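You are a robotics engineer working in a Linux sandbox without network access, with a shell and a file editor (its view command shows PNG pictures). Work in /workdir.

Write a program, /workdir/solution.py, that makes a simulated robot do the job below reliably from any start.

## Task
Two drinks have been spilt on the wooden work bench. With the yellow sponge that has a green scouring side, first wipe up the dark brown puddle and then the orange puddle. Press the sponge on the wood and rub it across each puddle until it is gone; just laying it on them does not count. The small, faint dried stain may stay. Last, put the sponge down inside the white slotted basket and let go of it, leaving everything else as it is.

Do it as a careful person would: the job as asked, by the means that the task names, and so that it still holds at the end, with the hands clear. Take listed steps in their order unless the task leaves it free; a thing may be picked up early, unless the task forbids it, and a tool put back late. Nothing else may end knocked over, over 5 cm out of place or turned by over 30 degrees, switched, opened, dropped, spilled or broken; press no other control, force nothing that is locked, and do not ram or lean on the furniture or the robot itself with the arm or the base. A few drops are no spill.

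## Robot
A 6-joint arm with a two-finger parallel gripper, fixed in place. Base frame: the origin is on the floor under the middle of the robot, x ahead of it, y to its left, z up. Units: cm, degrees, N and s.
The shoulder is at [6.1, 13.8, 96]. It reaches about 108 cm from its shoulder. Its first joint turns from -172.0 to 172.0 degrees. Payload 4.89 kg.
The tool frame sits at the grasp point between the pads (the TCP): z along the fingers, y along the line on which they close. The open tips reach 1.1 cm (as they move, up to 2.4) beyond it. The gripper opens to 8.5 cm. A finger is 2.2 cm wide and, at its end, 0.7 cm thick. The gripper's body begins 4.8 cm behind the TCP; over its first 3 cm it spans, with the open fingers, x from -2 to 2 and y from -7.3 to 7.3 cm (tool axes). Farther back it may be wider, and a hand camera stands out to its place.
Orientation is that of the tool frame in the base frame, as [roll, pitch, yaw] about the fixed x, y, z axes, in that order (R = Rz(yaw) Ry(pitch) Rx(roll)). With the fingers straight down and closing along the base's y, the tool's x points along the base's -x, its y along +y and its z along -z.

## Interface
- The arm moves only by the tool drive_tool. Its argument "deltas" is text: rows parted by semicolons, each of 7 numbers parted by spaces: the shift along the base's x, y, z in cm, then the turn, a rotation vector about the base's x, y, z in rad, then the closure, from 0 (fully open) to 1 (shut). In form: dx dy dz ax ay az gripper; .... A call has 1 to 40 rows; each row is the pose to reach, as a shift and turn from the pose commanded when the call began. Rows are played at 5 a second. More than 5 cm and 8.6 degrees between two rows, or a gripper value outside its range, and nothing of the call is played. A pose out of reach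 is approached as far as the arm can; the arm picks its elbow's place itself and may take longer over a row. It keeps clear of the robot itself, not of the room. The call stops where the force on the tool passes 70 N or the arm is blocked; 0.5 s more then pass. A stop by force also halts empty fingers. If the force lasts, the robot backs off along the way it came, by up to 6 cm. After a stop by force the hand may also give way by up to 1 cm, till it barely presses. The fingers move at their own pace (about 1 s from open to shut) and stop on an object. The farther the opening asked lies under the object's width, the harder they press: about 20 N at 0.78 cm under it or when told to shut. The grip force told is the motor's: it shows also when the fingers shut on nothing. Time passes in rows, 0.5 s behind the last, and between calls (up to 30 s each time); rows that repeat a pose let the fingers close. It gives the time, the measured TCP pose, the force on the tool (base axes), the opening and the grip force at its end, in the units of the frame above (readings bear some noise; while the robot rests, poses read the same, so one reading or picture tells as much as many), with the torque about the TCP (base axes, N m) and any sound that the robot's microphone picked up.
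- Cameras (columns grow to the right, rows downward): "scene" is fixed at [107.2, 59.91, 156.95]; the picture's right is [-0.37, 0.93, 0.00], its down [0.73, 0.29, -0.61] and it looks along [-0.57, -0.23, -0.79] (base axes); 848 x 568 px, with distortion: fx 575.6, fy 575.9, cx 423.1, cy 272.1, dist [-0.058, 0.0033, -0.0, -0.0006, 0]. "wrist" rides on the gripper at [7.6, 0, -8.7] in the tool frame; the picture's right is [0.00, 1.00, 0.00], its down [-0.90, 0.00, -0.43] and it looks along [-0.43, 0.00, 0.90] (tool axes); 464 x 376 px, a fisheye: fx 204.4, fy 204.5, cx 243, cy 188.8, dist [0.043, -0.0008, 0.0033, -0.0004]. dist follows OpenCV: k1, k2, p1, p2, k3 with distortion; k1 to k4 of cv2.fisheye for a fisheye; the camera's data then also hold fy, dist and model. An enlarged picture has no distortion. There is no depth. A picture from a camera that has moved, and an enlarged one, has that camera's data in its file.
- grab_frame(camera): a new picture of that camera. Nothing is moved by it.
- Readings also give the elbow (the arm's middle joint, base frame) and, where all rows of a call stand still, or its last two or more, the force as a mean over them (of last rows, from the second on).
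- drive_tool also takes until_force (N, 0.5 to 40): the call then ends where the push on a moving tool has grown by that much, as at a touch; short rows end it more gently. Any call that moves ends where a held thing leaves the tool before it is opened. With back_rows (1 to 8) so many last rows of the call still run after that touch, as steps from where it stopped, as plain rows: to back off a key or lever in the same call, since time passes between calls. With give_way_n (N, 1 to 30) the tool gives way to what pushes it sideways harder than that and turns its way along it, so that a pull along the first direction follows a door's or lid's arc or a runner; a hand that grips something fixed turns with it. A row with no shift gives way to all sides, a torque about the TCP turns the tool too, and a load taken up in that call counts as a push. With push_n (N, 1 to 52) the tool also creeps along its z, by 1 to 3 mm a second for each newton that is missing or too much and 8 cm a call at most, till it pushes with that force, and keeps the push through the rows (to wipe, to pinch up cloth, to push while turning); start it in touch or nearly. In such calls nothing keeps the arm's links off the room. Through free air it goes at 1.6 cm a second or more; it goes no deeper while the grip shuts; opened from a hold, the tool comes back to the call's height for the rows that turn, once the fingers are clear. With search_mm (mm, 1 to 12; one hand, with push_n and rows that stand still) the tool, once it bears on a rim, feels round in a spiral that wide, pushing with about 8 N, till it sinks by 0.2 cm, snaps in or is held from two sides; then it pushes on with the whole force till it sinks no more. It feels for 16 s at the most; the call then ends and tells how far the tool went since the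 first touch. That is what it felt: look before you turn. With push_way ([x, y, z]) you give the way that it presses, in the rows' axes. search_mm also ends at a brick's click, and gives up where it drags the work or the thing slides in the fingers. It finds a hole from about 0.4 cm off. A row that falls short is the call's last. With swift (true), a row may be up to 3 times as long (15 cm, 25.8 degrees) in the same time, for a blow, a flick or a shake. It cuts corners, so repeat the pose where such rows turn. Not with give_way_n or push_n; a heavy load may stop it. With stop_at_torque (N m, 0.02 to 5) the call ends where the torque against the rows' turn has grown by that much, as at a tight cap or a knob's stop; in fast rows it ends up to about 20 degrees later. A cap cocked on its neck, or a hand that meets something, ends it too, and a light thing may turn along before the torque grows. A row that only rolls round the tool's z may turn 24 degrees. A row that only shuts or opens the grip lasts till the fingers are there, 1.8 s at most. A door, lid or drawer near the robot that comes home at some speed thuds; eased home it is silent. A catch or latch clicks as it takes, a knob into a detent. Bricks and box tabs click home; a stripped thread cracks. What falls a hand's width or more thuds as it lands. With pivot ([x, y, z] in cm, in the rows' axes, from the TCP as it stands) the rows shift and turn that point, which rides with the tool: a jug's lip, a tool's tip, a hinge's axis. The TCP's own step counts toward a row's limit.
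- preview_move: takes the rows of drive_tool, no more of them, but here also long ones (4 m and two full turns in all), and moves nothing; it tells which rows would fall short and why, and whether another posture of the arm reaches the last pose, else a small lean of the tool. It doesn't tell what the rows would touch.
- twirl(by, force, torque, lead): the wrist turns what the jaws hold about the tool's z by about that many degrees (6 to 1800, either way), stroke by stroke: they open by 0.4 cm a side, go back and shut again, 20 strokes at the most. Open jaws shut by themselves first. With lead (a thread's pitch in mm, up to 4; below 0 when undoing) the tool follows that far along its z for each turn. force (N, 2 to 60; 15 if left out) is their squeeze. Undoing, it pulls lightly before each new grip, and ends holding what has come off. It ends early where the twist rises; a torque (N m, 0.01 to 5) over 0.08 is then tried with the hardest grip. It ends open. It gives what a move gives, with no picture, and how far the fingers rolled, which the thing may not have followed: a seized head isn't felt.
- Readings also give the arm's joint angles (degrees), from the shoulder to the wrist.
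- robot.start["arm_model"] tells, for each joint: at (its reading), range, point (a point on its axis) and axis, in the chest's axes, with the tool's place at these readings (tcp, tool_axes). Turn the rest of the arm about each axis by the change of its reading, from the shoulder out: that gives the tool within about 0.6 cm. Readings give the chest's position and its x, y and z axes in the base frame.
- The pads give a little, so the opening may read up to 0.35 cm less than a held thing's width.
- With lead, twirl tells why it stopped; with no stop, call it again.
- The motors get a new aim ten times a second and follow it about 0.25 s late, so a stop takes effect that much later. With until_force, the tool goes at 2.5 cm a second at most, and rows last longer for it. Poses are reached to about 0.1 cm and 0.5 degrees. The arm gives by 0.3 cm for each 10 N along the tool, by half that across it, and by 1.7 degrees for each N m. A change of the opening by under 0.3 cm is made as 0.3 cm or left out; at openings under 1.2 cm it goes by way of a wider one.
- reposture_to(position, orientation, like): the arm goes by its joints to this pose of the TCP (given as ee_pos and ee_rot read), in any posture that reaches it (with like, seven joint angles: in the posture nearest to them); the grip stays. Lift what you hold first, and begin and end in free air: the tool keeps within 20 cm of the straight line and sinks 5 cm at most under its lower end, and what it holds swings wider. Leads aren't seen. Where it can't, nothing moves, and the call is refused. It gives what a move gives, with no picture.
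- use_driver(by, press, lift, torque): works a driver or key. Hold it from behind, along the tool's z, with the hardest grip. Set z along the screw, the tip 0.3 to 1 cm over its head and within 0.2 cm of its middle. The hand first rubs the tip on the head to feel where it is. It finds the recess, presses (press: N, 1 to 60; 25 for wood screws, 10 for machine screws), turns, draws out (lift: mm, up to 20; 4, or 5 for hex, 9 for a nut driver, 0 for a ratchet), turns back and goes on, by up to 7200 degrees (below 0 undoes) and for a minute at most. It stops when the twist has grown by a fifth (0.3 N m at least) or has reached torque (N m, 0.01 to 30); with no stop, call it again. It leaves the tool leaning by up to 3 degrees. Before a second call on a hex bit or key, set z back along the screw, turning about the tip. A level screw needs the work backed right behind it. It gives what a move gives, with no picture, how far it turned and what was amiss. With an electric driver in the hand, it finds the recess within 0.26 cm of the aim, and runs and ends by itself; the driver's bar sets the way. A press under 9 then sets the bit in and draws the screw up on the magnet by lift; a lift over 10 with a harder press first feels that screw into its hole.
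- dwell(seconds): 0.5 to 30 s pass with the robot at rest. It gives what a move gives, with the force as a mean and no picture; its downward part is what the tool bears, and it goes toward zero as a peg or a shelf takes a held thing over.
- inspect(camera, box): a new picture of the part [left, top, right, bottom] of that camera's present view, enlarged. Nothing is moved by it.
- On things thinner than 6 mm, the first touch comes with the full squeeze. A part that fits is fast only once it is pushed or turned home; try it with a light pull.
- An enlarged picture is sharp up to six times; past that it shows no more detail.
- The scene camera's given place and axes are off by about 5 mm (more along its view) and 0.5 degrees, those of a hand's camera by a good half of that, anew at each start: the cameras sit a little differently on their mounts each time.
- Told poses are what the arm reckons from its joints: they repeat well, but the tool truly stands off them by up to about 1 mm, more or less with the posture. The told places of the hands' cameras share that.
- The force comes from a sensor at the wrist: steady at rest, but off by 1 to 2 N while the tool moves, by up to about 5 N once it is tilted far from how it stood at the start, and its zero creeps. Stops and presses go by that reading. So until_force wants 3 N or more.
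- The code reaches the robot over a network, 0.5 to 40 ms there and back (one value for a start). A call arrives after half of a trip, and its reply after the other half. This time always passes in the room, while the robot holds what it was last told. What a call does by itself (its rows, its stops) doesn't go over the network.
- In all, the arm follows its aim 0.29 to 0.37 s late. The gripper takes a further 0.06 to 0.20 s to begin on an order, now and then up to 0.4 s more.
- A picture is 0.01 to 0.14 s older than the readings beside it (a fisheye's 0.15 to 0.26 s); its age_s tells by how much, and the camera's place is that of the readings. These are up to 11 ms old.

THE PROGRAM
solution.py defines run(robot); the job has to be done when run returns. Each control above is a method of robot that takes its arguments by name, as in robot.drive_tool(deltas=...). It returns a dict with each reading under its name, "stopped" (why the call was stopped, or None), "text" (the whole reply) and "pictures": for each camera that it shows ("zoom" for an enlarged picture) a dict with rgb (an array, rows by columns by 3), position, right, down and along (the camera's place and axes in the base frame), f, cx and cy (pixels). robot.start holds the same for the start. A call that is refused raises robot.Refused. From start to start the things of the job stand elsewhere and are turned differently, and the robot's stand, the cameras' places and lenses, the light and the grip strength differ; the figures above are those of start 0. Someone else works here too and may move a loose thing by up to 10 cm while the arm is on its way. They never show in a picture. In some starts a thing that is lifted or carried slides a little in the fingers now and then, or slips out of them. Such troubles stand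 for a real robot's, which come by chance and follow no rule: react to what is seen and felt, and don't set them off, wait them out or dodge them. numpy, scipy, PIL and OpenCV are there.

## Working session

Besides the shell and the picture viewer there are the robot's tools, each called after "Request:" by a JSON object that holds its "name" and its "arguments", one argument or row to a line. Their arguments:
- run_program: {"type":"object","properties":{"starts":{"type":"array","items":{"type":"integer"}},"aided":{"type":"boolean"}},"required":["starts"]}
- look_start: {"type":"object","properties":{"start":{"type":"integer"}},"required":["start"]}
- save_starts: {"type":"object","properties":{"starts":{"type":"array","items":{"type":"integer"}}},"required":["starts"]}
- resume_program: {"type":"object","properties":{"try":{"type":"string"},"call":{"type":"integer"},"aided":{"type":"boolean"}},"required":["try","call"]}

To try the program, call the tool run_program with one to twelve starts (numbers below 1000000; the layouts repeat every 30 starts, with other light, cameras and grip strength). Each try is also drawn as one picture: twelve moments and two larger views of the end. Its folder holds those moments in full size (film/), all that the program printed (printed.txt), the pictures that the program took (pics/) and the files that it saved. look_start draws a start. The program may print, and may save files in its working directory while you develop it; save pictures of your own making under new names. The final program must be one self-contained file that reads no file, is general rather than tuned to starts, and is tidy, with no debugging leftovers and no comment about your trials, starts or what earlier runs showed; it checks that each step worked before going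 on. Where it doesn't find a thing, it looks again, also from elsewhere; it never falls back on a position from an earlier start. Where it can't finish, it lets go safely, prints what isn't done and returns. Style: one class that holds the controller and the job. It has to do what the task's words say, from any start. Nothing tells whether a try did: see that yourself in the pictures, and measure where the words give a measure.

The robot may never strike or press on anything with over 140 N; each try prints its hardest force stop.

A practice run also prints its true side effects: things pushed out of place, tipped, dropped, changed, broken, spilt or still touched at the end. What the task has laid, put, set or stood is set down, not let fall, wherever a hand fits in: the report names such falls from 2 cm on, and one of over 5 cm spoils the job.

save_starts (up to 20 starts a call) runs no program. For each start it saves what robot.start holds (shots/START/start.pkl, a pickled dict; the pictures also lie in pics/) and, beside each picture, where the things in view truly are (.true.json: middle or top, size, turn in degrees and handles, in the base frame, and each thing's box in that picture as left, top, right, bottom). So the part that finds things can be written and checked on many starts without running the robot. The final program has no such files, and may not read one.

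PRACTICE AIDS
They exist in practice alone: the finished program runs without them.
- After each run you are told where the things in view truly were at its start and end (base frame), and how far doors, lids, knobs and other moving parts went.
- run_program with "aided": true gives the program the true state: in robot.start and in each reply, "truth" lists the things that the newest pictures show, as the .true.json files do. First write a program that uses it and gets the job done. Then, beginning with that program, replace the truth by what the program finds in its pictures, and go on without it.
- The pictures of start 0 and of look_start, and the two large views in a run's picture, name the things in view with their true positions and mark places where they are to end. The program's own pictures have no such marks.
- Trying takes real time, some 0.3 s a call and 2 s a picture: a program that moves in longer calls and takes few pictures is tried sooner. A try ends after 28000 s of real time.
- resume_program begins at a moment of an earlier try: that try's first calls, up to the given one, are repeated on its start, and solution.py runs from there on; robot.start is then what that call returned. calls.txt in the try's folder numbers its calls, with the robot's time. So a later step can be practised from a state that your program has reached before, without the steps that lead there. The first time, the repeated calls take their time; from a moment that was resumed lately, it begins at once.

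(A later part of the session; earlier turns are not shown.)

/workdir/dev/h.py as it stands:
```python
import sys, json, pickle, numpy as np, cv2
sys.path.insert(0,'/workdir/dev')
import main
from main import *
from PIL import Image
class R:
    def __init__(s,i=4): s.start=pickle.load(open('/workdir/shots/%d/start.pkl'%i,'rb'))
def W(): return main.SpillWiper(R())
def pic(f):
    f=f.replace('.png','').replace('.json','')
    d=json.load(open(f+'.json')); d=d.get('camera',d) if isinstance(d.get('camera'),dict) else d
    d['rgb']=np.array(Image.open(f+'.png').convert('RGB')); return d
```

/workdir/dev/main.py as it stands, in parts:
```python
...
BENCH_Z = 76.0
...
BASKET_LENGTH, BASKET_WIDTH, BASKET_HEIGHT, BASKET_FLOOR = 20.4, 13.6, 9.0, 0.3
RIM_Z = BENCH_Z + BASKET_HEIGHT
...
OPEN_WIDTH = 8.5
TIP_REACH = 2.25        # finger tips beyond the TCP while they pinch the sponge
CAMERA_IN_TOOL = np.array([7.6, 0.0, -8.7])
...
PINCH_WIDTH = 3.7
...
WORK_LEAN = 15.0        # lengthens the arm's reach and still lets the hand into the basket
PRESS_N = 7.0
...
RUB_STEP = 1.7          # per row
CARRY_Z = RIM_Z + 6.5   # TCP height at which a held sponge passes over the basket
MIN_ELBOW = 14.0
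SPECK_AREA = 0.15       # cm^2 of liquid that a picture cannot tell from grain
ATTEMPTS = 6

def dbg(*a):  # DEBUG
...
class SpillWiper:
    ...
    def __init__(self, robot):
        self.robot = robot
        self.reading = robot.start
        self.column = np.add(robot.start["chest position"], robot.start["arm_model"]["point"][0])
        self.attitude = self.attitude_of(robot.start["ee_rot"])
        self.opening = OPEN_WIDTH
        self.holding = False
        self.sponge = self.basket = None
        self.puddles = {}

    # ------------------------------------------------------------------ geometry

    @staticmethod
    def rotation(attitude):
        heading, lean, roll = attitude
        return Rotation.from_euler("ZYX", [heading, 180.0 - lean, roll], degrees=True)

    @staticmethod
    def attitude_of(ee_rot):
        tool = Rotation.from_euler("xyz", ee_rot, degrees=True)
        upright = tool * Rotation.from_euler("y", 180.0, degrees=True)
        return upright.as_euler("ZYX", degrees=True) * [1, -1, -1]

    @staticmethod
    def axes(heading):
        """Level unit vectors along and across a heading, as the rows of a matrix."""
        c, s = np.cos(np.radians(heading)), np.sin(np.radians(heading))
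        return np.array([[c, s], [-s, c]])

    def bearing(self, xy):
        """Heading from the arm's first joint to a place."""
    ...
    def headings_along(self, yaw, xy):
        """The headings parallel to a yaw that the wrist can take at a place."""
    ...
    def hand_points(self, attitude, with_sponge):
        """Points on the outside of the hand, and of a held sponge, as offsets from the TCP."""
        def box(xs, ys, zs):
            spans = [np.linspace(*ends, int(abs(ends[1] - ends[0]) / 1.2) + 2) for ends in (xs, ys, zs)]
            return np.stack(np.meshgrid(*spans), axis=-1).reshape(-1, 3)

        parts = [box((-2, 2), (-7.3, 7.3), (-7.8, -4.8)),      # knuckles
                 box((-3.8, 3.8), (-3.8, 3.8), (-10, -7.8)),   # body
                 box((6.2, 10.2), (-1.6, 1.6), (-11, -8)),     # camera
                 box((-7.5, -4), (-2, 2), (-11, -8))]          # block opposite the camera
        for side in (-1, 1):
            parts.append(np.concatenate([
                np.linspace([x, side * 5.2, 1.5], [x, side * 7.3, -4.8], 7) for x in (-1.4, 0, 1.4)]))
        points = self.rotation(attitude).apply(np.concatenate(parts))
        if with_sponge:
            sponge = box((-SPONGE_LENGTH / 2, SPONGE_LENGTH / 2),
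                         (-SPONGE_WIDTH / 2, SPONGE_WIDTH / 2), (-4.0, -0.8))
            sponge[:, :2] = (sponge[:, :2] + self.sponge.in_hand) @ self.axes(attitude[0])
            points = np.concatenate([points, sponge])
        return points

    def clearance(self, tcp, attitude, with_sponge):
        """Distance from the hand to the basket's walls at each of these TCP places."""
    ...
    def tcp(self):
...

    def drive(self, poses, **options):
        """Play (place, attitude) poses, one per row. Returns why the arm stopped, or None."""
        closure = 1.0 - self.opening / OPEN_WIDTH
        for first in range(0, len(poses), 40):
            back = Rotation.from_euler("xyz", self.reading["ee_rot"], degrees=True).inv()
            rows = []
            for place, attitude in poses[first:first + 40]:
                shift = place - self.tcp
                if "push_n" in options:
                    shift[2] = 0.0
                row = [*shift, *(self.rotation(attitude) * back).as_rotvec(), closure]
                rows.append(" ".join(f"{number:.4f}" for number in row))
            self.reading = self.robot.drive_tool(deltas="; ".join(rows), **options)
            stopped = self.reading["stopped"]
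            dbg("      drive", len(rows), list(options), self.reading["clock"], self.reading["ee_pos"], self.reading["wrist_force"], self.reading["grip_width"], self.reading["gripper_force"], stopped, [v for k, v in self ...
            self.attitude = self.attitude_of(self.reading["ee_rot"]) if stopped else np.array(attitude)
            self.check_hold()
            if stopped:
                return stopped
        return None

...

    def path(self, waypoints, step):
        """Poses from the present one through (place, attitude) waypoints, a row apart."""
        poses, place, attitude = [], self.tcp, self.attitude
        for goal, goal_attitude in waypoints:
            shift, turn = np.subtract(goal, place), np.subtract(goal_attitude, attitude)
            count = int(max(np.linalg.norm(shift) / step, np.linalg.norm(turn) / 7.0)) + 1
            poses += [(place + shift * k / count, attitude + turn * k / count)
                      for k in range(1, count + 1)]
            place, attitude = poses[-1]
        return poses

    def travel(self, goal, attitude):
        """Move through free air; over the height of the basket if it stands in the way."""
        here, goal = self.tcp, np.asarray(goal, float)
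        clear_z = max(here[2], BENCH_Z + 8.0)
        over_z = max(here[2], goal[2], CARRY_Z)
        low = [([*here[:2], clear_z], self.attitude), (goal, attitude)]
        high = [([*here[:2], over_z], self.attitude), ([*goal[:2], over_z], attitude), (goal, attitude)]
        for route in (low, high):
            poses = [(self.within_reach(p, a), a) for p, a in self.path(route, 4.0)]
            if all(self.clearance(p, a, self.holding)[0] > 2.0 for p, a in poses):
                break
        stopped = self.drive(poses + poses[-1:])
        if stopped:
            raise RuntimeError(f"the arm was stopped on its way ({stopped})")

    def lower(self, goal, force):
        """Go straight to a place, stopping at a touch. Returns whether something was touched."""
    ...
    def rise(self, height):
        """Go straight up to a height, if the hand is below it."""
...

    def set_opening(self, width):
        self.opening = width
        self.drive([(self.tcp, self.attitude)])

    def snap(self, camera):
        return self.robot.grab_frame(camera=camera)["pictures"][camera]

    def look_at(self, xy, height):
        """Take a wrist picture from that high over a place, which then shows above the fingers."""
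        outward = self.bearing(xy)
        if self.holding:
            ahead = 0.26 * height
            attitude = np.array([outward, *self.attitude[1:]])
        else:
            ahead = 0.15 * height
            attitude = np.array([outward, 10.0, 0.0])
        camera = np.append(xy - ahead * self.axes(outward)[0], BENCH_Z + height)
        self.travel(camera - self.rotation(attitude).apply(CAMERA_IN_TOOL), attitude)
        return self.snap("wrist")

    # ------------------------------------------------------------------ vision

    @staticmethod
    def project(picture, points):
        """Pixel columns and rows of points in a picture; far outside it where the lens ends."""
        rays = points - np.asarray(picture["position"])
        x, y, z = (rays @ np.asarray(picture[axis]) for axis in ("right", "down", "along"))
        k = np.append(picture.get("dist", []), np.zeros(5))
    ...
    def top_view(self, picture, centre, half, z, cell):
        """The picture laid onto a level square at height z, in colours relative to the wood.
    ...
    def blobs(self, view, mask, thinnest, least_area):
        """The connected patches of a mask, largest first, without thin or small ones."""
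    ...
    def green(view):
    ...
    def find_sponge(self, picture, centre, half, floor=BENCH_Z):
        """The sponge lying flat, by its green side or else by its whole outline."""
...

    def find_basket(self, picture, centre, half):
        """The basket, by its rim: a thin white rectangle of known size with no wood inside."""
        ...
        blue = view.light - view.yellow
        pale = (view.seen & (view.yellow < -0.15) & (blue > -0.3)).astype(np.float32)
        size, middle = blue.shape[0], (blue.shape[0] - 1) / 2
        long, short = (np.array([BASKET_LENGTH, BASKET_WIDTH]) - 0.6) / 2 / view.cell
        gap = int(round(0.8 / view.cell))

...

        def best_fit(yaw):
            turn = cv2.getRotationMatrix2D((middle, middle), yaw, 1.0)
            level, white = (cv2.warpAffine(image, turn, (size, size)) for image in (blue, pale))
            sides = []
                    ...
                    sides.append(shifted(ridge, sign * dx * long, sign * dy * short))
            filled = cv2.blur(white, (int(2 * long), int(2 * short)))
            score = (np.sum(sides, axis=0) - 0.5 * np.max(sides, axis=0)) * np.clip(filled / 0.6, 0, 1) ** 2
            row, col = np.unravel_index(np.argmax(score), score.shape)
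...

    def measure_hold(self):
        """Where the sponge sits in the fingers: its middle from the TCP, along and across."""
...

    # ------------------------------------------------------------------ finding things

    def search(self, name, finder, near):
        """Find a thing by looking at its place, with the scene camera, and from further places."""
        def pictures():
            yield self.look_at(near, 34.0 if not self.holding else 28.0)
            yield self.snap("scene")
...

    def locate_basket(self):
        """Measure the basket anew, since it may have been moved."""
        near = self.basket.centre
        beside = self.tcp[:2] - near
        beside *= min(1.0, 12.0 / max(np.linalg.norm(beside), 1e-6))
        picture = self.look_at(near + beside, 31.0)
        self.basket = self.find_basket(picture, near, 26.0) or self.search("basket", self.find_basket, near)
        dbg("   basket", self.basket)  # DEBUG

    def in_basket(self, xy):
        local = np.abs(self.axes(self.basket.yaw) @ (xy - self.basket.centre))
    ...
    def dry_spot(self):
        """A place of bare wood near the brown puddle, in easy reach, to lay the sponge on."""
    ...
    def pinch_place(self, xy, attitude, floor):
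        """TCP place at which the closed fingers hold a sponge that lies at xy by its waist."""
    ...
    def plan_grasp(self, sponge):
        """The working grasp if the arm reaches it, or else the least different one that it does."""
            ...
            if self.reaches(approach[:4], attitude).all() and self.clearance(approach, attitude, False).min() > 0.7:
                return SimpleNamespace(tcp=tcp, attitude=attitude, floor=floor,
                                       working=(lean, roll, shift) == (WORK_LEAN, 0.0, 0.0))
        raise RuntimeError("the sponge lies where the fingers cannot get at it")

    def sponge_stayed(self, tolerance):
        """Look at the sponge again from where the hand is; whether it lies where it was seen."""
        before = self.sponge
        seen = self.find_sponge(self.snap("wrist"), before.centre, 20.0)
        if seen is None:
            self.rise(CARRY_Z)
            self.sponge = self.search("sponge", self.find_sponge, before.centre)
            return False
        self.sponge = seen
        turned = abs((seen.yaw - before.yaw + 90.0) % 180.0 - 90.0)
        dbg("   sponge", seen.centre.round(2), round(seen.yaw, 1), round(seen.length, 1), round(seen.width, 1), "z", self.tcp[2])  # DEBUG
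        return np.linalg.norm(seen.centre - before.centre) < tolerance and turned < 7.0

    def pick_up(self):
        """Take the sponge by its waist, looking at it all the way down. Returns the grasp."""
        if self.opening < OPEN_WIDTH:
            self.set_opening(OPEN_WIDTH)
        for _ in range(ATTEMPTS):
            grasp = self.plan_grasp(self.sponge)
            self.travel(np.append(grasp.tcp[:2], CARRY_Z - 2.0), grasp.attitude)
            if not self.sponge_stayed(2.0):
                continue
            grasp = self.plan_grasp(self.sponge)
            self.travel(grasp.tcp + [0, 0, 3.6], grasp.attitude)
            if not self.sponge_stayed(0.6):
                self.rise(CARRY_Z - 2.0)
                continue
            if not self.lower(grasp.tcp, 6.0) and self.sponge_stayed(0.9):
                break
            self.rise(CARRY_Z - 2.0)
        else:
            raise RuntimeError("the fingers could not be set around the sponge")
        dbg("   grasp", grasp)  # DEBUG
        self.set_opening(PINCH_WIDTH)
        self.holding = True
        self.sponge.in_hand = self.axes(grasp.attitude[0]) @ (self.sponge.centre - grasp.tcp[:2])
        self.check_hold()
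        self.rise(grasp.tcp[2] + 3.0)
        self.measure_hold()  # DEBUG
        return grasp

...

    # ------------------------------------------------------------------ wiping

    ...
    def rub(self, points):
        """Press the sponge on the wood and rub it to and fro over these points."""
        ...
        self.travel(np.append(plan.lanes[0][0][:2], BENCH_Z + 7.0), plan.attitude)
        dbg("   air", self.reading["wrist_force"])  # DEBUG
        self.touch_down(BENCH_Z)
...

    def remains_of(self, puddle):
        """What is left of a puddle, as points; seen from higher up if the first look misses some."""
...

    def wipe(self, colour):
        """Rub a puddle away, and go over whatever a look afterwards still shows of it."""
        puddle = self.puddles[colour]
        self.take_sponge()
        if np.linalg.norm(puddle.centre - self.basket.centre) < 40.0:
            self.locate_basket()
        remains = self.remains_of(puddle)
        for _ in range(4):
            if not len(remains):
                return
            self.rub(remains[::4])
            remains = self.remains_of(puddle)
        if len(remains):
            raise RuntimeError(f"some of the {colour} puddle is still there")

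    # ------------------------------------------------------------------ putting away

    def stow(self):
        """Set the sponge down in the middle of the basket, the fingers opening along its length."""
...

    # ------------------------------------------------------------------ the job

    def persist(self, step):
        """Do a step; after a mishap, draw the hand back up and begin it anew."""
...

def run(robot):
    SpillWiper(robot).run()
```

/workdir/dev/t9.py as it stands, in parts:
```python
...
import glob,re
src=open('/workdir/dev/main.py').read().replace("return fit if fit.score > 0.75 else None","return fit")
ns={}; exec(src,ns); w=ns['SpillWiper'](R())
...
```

```bash
cd /workdir && cp dev/main.py dev/main_v1.py && python3 - <<'EOF'
s=open('dev/main.py').read()
def rep(a,b,n=1):
    global s
    assert s.count(a)>=1,a
    s=s.replace(a,b)
def between(a,b,new):
    global s
    i=s.index(a); j=s.index(b,i)
    s=s[:i]+new+s[j:]

rep('''        self.holding = False
        self.sponge = self.basket = None
        self.puddles = {}
''','''        self.grasp = None       # set while the sponge is held
        self.sponge = self.basket = None
        self.puddles = {}
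        self.not_done = []
''')
rep("self.attitude = self.attitude_of(robot.start[\"ee_rot\"])","self.attitude = self.attitude_of(robot.start[\"ee_rot\"], 0.0)")
between("    @staticmethod\n    def attitude_of","    @staticmethod\n    def axes",'''    @staticmethod
    def attitude_of(ee_rot, near_heading):
        tool = Rotation.from_euler("xyz", ee_rot, degrees=True)
        upright = tool * Rotation.from_euler("y", 180.0, degrees=True)
        attitude = upright.as_euler("ZYX", degrees=True) * [1, -1, -1]
        attitude[0] += 360.0 * round((near_heading - attitude[0]) / 360.0)
        return attitude

''')
rep("self.sponge.in_hand) @","self.grasp.offset) @")
between("    def drive(","    def path(",'''    def play(self, rows, **options):
        """Play rows of shift and turn at the present opening. Returns why the arm stopped, or None."""
        closure = 1.0 - self.opening / OPEN_WIDTH
        deltas = "; ".join(" ".join(f"{number:.4f}" for number in (*row, closure)) for row in rows)
        self.reading = self.robot.drive_tool(deltas=deltas, **options)
        self.attitude = self.attitude_of(self.reading["ee_rot"], self.attitude[0] + np.degrees(rows[-1][5]))
        dbg("      drive", len(rows), list(options), self.reading["clock"], self.reading["ee_pos"], self.reading["wrist_force"], self.reading["grip_width"], self.reading["gripper_force"], self.reading["stopped"], [v for k, v in self.reading.items() if "sound" in k or "heard" in k])  # DEBUG
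        if self.grasp and self.reading["gripper_force"] < 1.0:
            self.sponge.centre = self.tcp[:2]
            self.grasp = None
            raise RuntimeError("the sponge is not between the fingers")
        return self.reading["stopped"]

    def drive(self, poses, **options):
        """Go through (place, attitude) poses, one per row. Returns why the arm stopped, or None."""
        for first in range(0, len(poses), 40):
            batch = poses[first:first + 40]
            back = Rotation.from_euler("xyz", self.reading["ee_rot"], degrees=True).inv()
            free = [1.0, 1.0, float("push_n" not in options)]
            rows = [[*(place - self.tcp) * free, *(self.rotation(attitude) * back).as_rotvec()]
                    for place, attitude in batch]
            stopped = self.play(rows, **options)
            if stopped:
                return stopped
            self.attitude = np.array(batch[-1][1])
        return None

''')
rep("self.clearance(p, a, self.holding)[0]","self.clearance(p, a, bool(self.grasp))[0]")
between("    def set_opening(","    def snap(",'''    def set_opening(self, width):
        self.opening = width
        self.play([np.zeros(6)])

''')
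between("    def look_at(","    # ------------------------------------------------------------------ vision",'''    def look_at(self, xy, height, z=BENCH_Z):
        """Take a wrist picture from that high over a place, which then shows clear of the fingers."""
        outward = self.bearing(xy)
        attitude = np.array([outward, *self.grasp.attitude[1:]] if self.grasp else [outward, 10.0, 0.0])
        ahead = height * np.tan(np.radians(attitude[1] - 3.0))
        camera = np.append(xy - ahead * self.axes(outward)[0], z + height)
        self.travel(camera - self.rotation(attitude).apply(CAMERA_IN_TOOL), attitude)
        return self.snap("wrist")

''')
rep('''        size, middle = blue.shape[0], (blue.shape[0] - 1) / 2
''','''        shown = (view.light > -0.9).astype(np.float32)      # the hand and the sponge are dark
        size, middle = blue.shape[0], (blue.shape[0] - 1) / 2
''')
rep("level, white = (cv2.warpAffine(image, turn, (size, size)) for image in (blue, pale))","level, white, known = (cv2.warpAffine(image, turn, (size, size)) for image in (blue, pale, shown))")
rep('''            filled = cv2.blur(white, (int(2 * long), int(2 * short)))
''','''            inside = (int(2 * long), int(2 * short))
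            filled = cv2.blur(white, inside) / np.maximum(cv2.blur(known, inside), 0.65)
''')
between("    def measure_hold(","    # ------------------------------------------------------------------ finding things",'''    def find_seat(self):
        """Where the held sponge's green end shows from the TCP, along and across; None if it does not."""
        view = self.top_view(self.snap("wrist"), self.tcp[:2], 12.0, self.tcp[2] - 0.5, 0.1)
        patches = self.blobs(view, self.green(view), 0.8, 4.0)
        if not patches:
            return None
        along, across = self.axes(self.attitude[0]) @ (view.xy[patches[0]] - self.tcp[:2]).T
        end = across[along < along.min() + 2.0]
        dbg("   seat %.2f %.2f width %.2f" % (along.min(), (end.min() + end.max()) / 2, np.ptp(end)))  # DEBUG
        return np.array([along.min(), (end.min() + end.max()) / 2])

''')
rep("yield self.look_at(near, 34.0 if not self.holding else 28.0)","yield self.look_at(near, 32.0)")
between("    def locate_basket(","    def in_basket(",'''    def locate_basket(self):
        """Measure the basket anew, since it may have been moved."""
        near = self.basket.centre
        picture = self.look_at(near, 24.0, RIM_Z)
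        self.basket = self.find_basket(picture, near, 26.0) or self.search("basket", self.find_basket, near)
        dbg("   basket", self.basket)  # DEBUG

''')
between("    def sponge_stayed(","    # ------------------------------------------------------------------ wiping",'''    def sponge_stayed(self, tolerance):
        """Look at the sponge again from where the hand is; whether it lies where it was seen."""
        before = self.sponge
        seen = self.find_sponge(self.snap("wrist"), before.centre, 20.0)
        self.sponge = seen or self.search("sponge", self.find_sponge, before.centre)
        dbg("   sponge", seen and (seen.centre.round(2), round(seen.yaw, 1), round(seen.length, 1), round(seen.width, 1)), "z", self.tcp[2])  # DEBUG
        return bool(seen and np.linalg.norm(seen.centre - before.centre) < tolerance
                    and abs((seen.yaw - before.yaw + 90.0) % 180.0 - 90.0) < 7.0)

    def approach_sponge(self):
        """Set the open fingers around the sponge's waist, watching it on the way. Returns the grasp."""
        for _ in range(ATTEMPTS):
            grasp = self.plan_grasp(self.sponge)
            self.travel(np.append(grasp.tcp[:2], HOVER_Z), grasp.attitude)
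            if not self.sponge_stayed(2.0):
                continue
            grasp = self.plan_grasp(self.sponge)
            self.travel(grasp.tcp + [0, 0, 3.6], grasp.attitude)
            if self.sponge_stayed(0.7):
                if self.lower(grasp.tcp, 6.0):
                    grasp.working = False
                if self.tcp[2] < grasp.tcp[2] + 0.9:
                    return grasp
            self.rise(HOVER_Z)
        raise RuntimeError("the fingers could not be set around the sponge")

    def pick_up(self):
        """Look for the sponge, pinch it by its waist and lift it."""
        if self.opening < OPEN_WIDTH:
            self.set_opening(OPEN_WIDTH)
        self.sponge = self.search("sponge", self.find_sponge, self.sponge.centre)
        self.grasp = self.approach_sponge()
        self.grasp.offset = self.axes(self.attitude[0]) @ (self.sponge.centre - self.tcp[:2])
        dbg("   grasp", self.grasp.attitude.round(), self.grasp.working, self.grasp.offset.round(2))  # DEBUG
        self.set_opening(PINCH_WIDTH)
        self.grasp.seat = self.find_seat()
        self.rise(self.tcp[2] + 3.0)

    def has_slid(self):
        """Whether the sponge has moved in the fingers since they closed on it."""
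        if self.grasp.seat is None:
            return False
        seat = self.find_seat()
        return seat is None or np.linalg.norm(seat - self.grasp.seat) > 1.0

    def over(self, xy, attitude, z):
        """TCP place at height z that brings the held sponge's middle over xy."""
        places = np.asarray(xy) - self.grasp.offset @ self.axes(attitude[0])
        return np.concatenate([places, np.full(places.shape[:-1] + (1,), z)], axis=-1)

    def tip_height(self, floor):
        return self.tcp[2] + TIP_REACH * self.rotation(self.attitude).as_matrix()[2, 2] - floor

    def touch_down(self, floor):
        """Lower the held sponge until it bears on something; whether that is the floor expected."""
        deepest = self.pinch_place(self.tcp[:2], self.attitude, floor)[2] - 0.5
        touched = self.lower([*self.tcp[:2], deepest], 3.5)
        dbg("   touch", touched, round(self.tip_height(floor), 2), self.reading["wrist_force"])  # DEBUG
        return touched and self.tip_height(floor) < 3.0

    def let_go(self):
        self.sponge.centre = self.tcp[:2] + self.grasp.offset @ self.axes(self.attitude[0])
        self.grasp = None
        self.set_opening(OPEN_WIDTH)
        self.rise(HOVER_Z)

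    def lay_aside(self):
        """Set the held sponge down on bare wood, its length pointing away from the robot."""
        spot = self.dry_spot()
        attitude = np.array([self.bearing(spot), *self.grasp.attitude[1:]])
        self.travel(self.over(spot, attitude, BENCH_Z + 8.0), attitude)
        self.touch_down(BENCH_Z)
        self.let_go()

    def take_sponge(self):
        """Make sure that the sponge sits well in the working grasp; if not, lay it down and take it anew."""
        for _ in range(ATTEMPTS):
            if not self.grasp:
                self.pick_up()
            if self.grasp.working and not self.has_slid():
                return
            self.lay_aside()
        raise RuntimeError("the sponge could not be taken in the working grasp")

    def distrust_grasp(self, reason):
        self.grasp.working = False
        raise RuntimeError(reason)

''')
rep("SimpleNamespace(tcp=tcp, attitude=attitude, floor=floor,\n                                       working","SimpleNamespace(tcp=tcp, attitude=attitude,\n                                       working")
rep("CARRY_Z = RIM_Z + 6.5   # TCP height at which a held sponge passes over the basket\n","HOVER_Z = RIM_Z + 4.5   # TCP height at which the open fingers pass over the basket\nCARRY_Z = RIM_Z + 6.5   # the same with the sponge in them\n")
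between('''        dbg("   air",''',"    def remains_of(",'''        unloaded = np.clip(self.reading["wrist_force"][2], -2.0, 2.0)
        if not self.touch_down(BENCH_Z):
            self.distrust_grasp("the sponge did not come to bear on the wood")
        for start, end in plan.lanes:
            stops = [(np.append(place[:2], self.tcp[2]), plan.attitude) for place in (start, end, start)]
            stopped = self.drive(self.path(stops, RUB_STEP), push_n=PRESS_N + unloaded, push_way=[0, 0, -1])
            if stopped or self.tip_height(BENCH_Z) < 0.45:
                self.distrust_grasp(f"the stroke went wrong ({stopped or 'the fingers came too near the wood'})")
        self.rise(BENCH_Z + 7.0)

''')
between("    def wipe(","    # ------------------------------------------------------------------ putting away",'''    def wipe(self, colour):
        """Rub a puddle away, and go over whatever a look afterwards still shows of it."""
        puddle = self.puddles[colour]
        self.take_sponge()
        if np.linalg.norm(puddle.centre - self.basket.centre) < 40.0:
            self.locate_basket()
        remains = self.remains_of(puddle)
        for _ in range(WIPING_ROUNDS):
            if not len(remains):
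                return
            self.take_sponge()
            self.rub(remains[::4])
            remains = self.remains_of(puddle)
        if len(remains):
            self.not_done.append(f"wipe off the last marks of the {colour} puddle")

''')
rep("ATTEMPTS = 6\n","WIPING_ROUNDS = 4\nATTEMPTS = 6\n")
between("    def stow(","    # ------------------------------------------------------------------ the job",'''    def hover_over_basket(self):
        """Hold the sponge over the basket's middle, the fingers closing along the basket's length."""
        self.locate_basket()
        for _ in range(ATTEMPTS):
            aim = self.basket
            attitude = np.array([self.headings_along(aim.yaw + 90.0, aim.centre)[0], WORK_LEAN, 0.0])
            self.travel(self.over(aim.centre, attitude, CARRY_Z), attitude)
            seen = self.find_basket(self.snap("wrist"), aim.centre, 26.0, least_score=0.45)
            dbg("   basket", seen)  # DEBUG
            if seen and np.linalg.norm(seen.centre - aim.centre) < 1.5:
                return
            self.locate_basket()
            if np.linalg.norm(self.basket.centre - aim.centre) < 0.7:
                self.travel(self.over(aim.centre, attitude, CARRY_Z), attitude)
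                return
        raise RuntimeError("the basket's place stayed uncertain")

    def stow(self):
        """Set the sponge down in the basket, let go, and see that it lies there."""
        self.take_sponge()
        self.hover_over_basket()
        if self.has_slid():
            self.distrust_grasp("the sponge has slid in the fingers")
        if not self.touch_down(BENCH_Z + BASKET_FLOOR):
            self.distrust_grasp("the sponge did not come to bear on the basket's floor")
        self.let_go()
        picture = self.look_at(self.basket.centre, 27.0, RIM_Z)
        self.basket = self.find_basket(picture, self.basket.centre, 26.0) or self.basket
        self.sponge = (self.find_sponge(picture, self.basket.centre, 20.0)
                       or self.search("sponge", self.find_sponge, self.basket.centre))
        dbg("   end", self.sponge.centre.round(1), self.basket.centre.round(1))  # DEBUG
        if not self.in_basket(self.sponge.centre):
            raise RuntimeError("the sponge does not lie in the basket")

''')
rep("def find_basket(self, picture, centre, half):","def find_basket(self, picture, centre, half, least_score=0.75):")
rep("return fit if fit.score > 0.75 else None","return fit if fit.score > least_score else None")
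between("    def persist(","def run(robot):",'''    def attempt(self, step):
        """Do a step. Returns what went wrong in it, or None."""
        try:
            step()
        except (RuntimeError, self.robot.Refused) as trouble:
            return str(trouble)
        return None

    def persist(self, step):
        """Do a step; after a mishap, draw the hand up and begin it anew. Returns the last mishap, or None."""
        trouble = self.attempt(step)
        for _ in range(ATTEMPTS):
            if not trouble:
                break
            print(f"Trying again: {trouble}.")
            self.attempt(lambda: self.rise(CARRY_Z))
            trouble = self.attempt(step)
        return trouble

    def withdraw(self):
        """Set a held sponge down, on bare wood or else where the hand is, and clear the hand."""
        self.rise(CARRY_Z)
        if self.grasp and self.attempt(self.lay_aside) and self.grasp:
            self.touch_down(BENCH_Z)
            self.let_go()
        self.rise(CARRY_Z + 10.0)

    def run(self):
        steps = [("find the things", self.survey),
                 ("wipe up the brown puddle", lambda: self.wipe("brown")),
                 ("wipe up the orange puddle", lambda: self.wipe("orange")),
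                 ("put the sponge in the basket", self.stow)]
        for index, (_, step) in enumerate(steps):
            trouble = self.persist(step)
            if trouble:
                print(f"Giving up: {trouble}.")
                self.not_done += [name for name, _ in steps[index:]]
                self.persist(self.withdraw)
                break
        if self.not_done:
            print(f"Not done: {'; '.join(self.not_done)}.")
        else:
            print("Both puddles are wiped up and the sponge lies in the basket.")


''')
assert 'holding' not in s.replace('holding the',''), [l for l in s.split('\n') if 'holding' in l]
open('dev/main.py','w').write(s)
EOF
grep -n "in_hand\|check_hold\|measure_hold" dev/main.py; sed -i 's/"return fit if fit.score > 0.75 else None"/"return fit if fit.score > least_score else None"/' dev/t9.py; python3 dev/t9.py; python3 dev/t6.py b
```

```text
0 z100 36.8 +47.0 s0.00 | z107 0.6 -0.5 s1.27 | z98 0.3 +1.0 s1.06 | z98 0.3 +1.0 s1.05 | z112 0.2 +0.5 s1.55
2 z100 36.8 +37.0 s0.00 | z107 0.7 -1.0 s1.05 | z98 1.0 +1.0 s0.98 | z98 1.0 +1.0 s0.98 | z112 0.7 +0.0 s1.52
3 z107 0.0 +0.5 s0.99 | z98 0.8 -1.0 s0.63 | z107 0.0 +0.5 s0.95 | z107 0.0 +0.5 s0.97 | z112 0.0 +0.5 s1.42
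6 z100 36.8 +44.0 s0.00 | z107 0.3 -1.0 s0.96 | z98 0.6 +1.0 s0.97 | z98 0.6 +0.5 s0.97 | z112 0.3 +0.0 s1.49
7 z100 36.8 +42.0 s0.00 | z107 0.6 -0.5 s1.20 | z98 0.4 +0.5 s1.06 | z98 0.4 +0.5 s1.05 | z112 0.2 +0.0 s1.54
8 z107 0.6 +0.0 s0.89 | z98 0.8 +3.0 s0.53 | z107 0.4 +0.0 s0.93 | z107 0.4 +0.5 s0.92 | z112 0.4 +0.0 s1.39
9 z100 36.8 +39.0 s0.00 | z107 0.6 -0.5 s1.07 | z98 0.6 +1.0 s1.03 | z98 0.6 +0.5 s1.03 | z112 0.4 +0.5 s1.53
10 z100 36.8 +45.0 s0.00 | z107 0.4 -0.5 s0.93 | z98 0.8 +0.5 s0.81 | z98 0.8 +1.0 s0.83 | z112 0.4 +0.0 s1.41
0 1.26 +0.0 s1.31 | 0.41 -0.5 s1.23 | 0.20 +0.5 s1.51 | -- | -- 1.4s
1 1.56 +1.0 s1.22 | 1.69 +0.5 s1.11 | 1.90 +0.5 s0.93 | -- | -- 1.3s
2 0.90 +0.0 s1.22 | 0.74 -0.5 s1.30 | 0.72 +0.0 s1.48 | -- | -- 1.3s
3 0.30 +0.0 s1.34 | 0.28 +0.5 s1.07 | 0.00 +0.5 s1.29 | -- | -- 1.3s
4 1.22 +0.0 s1.22 0.3s
5 0.97 +0.5 s1.40 | 0.49 +0.0 s1.05 | 0.72 +1.0 s0.99 | -- | -- 1.3s
6 0.98 -0.5 s1.27 | 0.37 -0.5 s1.35 | 0.20 -0.5 s1.47 | -- | -- 1.3s
7 0.79 -1.0 s1.21 | 0.44 +0.5 s1.17 | 0.20 +0.0 s1.50 | -- | -- 1.3s
8 1.11 +0.5 s1.19 | 0.35 -0.5 s1.11 | 0.45 +0.0 s1.29 | -- | -- 1.3s
9 1.71 +0.5 s0.77 | 0.53 +0.0 s1.20 | 0.57 +0.0 s1.47 | -- | -- 1.3s
10 1.85 -0.5 s0.90 | 0.56 +0.0 s1.23 | 0.40 +0.5 s1.42 | -- | -- 1.3s
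11 0.86 +1.5 s1.12 | 0.48 +0.0 s1.11 | 0.63 +0.0 s1.46 | -- | -- 1.2s
12 0.24 -0.5 s1.37 | 0.24 -0.5 s1.32 | 0.20 -0.5 s1.49 | -- | -- 1.1s
13 1.18 +0.5 s1.27 | 0.70 +0.5 s1.26 | 0.40 +0.5 s1.41 | -- | -- 1.0s
14 2.16 +0.5 s1.29 | 3.84 -0.5 s1.25 | 3.82 -0.5 s1.35 | -- | -- 1.0s
15 1.39 +0.5 s1.13 | 0.72 +0.0 s1.12 | 0.40 +0.5 s1.48 | -- | -- 1.0s
16 0.45 -1.5 s1.28 | 0.28 -0.5 s1.08 | 0.28 +0.0 s1.21 | -- | -- 1.0s
17 0.66 -1.0 s1.24 | 0.55 -0.5 s1.02 | 0.45 +0.5 s1.09 | -- | -- 1.0s
18 0.34 +0.0 s1.31 | 0.31 +0.0 s1.24 | 0.20 +0.0 s1.45 | -- | -- 1.0s
19 0.58 +0.0 s1.33 | 0.24 +0.5 s1.32 | 0.40 +0.0 s1.20 | -- | -- 1.0s
```

```bash
cd /workdir && python3 - <<'EOF'
s=open('dev/main.py').read()
s=s.replace('''        shown = (view.light > -0.9).astype(np.float32)      # the hand and the sponge are dark
''','')
s=s.replace("level, white, known = (cv2.warpAffine(image, turn, (size, size)) for image in (blue, pale, shown))","level, white = (cv2.warpAffine(image, turn, (size, size)) for image in (blue, pale))")
s=s.replace('''            inside = (int(2 * long), int(2 * short))
            filled = cv2.blur(white, inside) / np.maximum(cv2.blur(known, inside), 0.65)
''','''            filled = cv2.blur(white, (int(2 * long), int(2 * short)))
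''')
open('dev/main.py','w').write(s)
EOF
python3 -m pyflakes dev/main.py 2>&1 | head; cp dev/main.py solution.py
cat > dev/log.sh <<'EOF'
#!/bin/bash
# usage: log.sh runprefix
for d in $(ls -dv runs/$1_start*); do echo "== $d $(grep -c . $d/calls.txt) calls: $(grep -c 'grasp' $d/dbg.txt) grasps $(grep grasp $d/dbg.txt | awk '{print $3,$4,$5,$6,$7}' | tr '\n' ' ')"; echo "   remains $(grep remains $d/dbg.txt | awk '{printf "%s ", ($3=="None"?"None":sprintf("%.1f",$3))}') | plans $(grep plan $d/dbg.txt | awk '{print $(NF-4),$(NF-2),$NF}' | tr '\n' ';') | touch $(grep '  touch' $d/dbg.txt | awk '{print substr($2,1,1) $3}' | tr '\n' ' ')"; echo "   seat $(grep seat $d/dbg.txt | awk '{print $2"/"$3}' | tr '\n' ' ') | zmin $(grep push_n $d/dbg.txt | sed 's/.*push_way...[0-9. ]*\[[^]]* \([0-9.]*\)\].*/\1/' | sort -n | head -1)"; grep drive $d/dbg.txt | grep -v "None \[\]" | grep -v "changed by as much as was asked" | cut -c1-250 | head -4; grep "sponge None\|basket None" $d/dbg.txt | head -3; done
EOF
chmod +x dev/log.sh
```

```text
python3.13: No module named pyflakes
```

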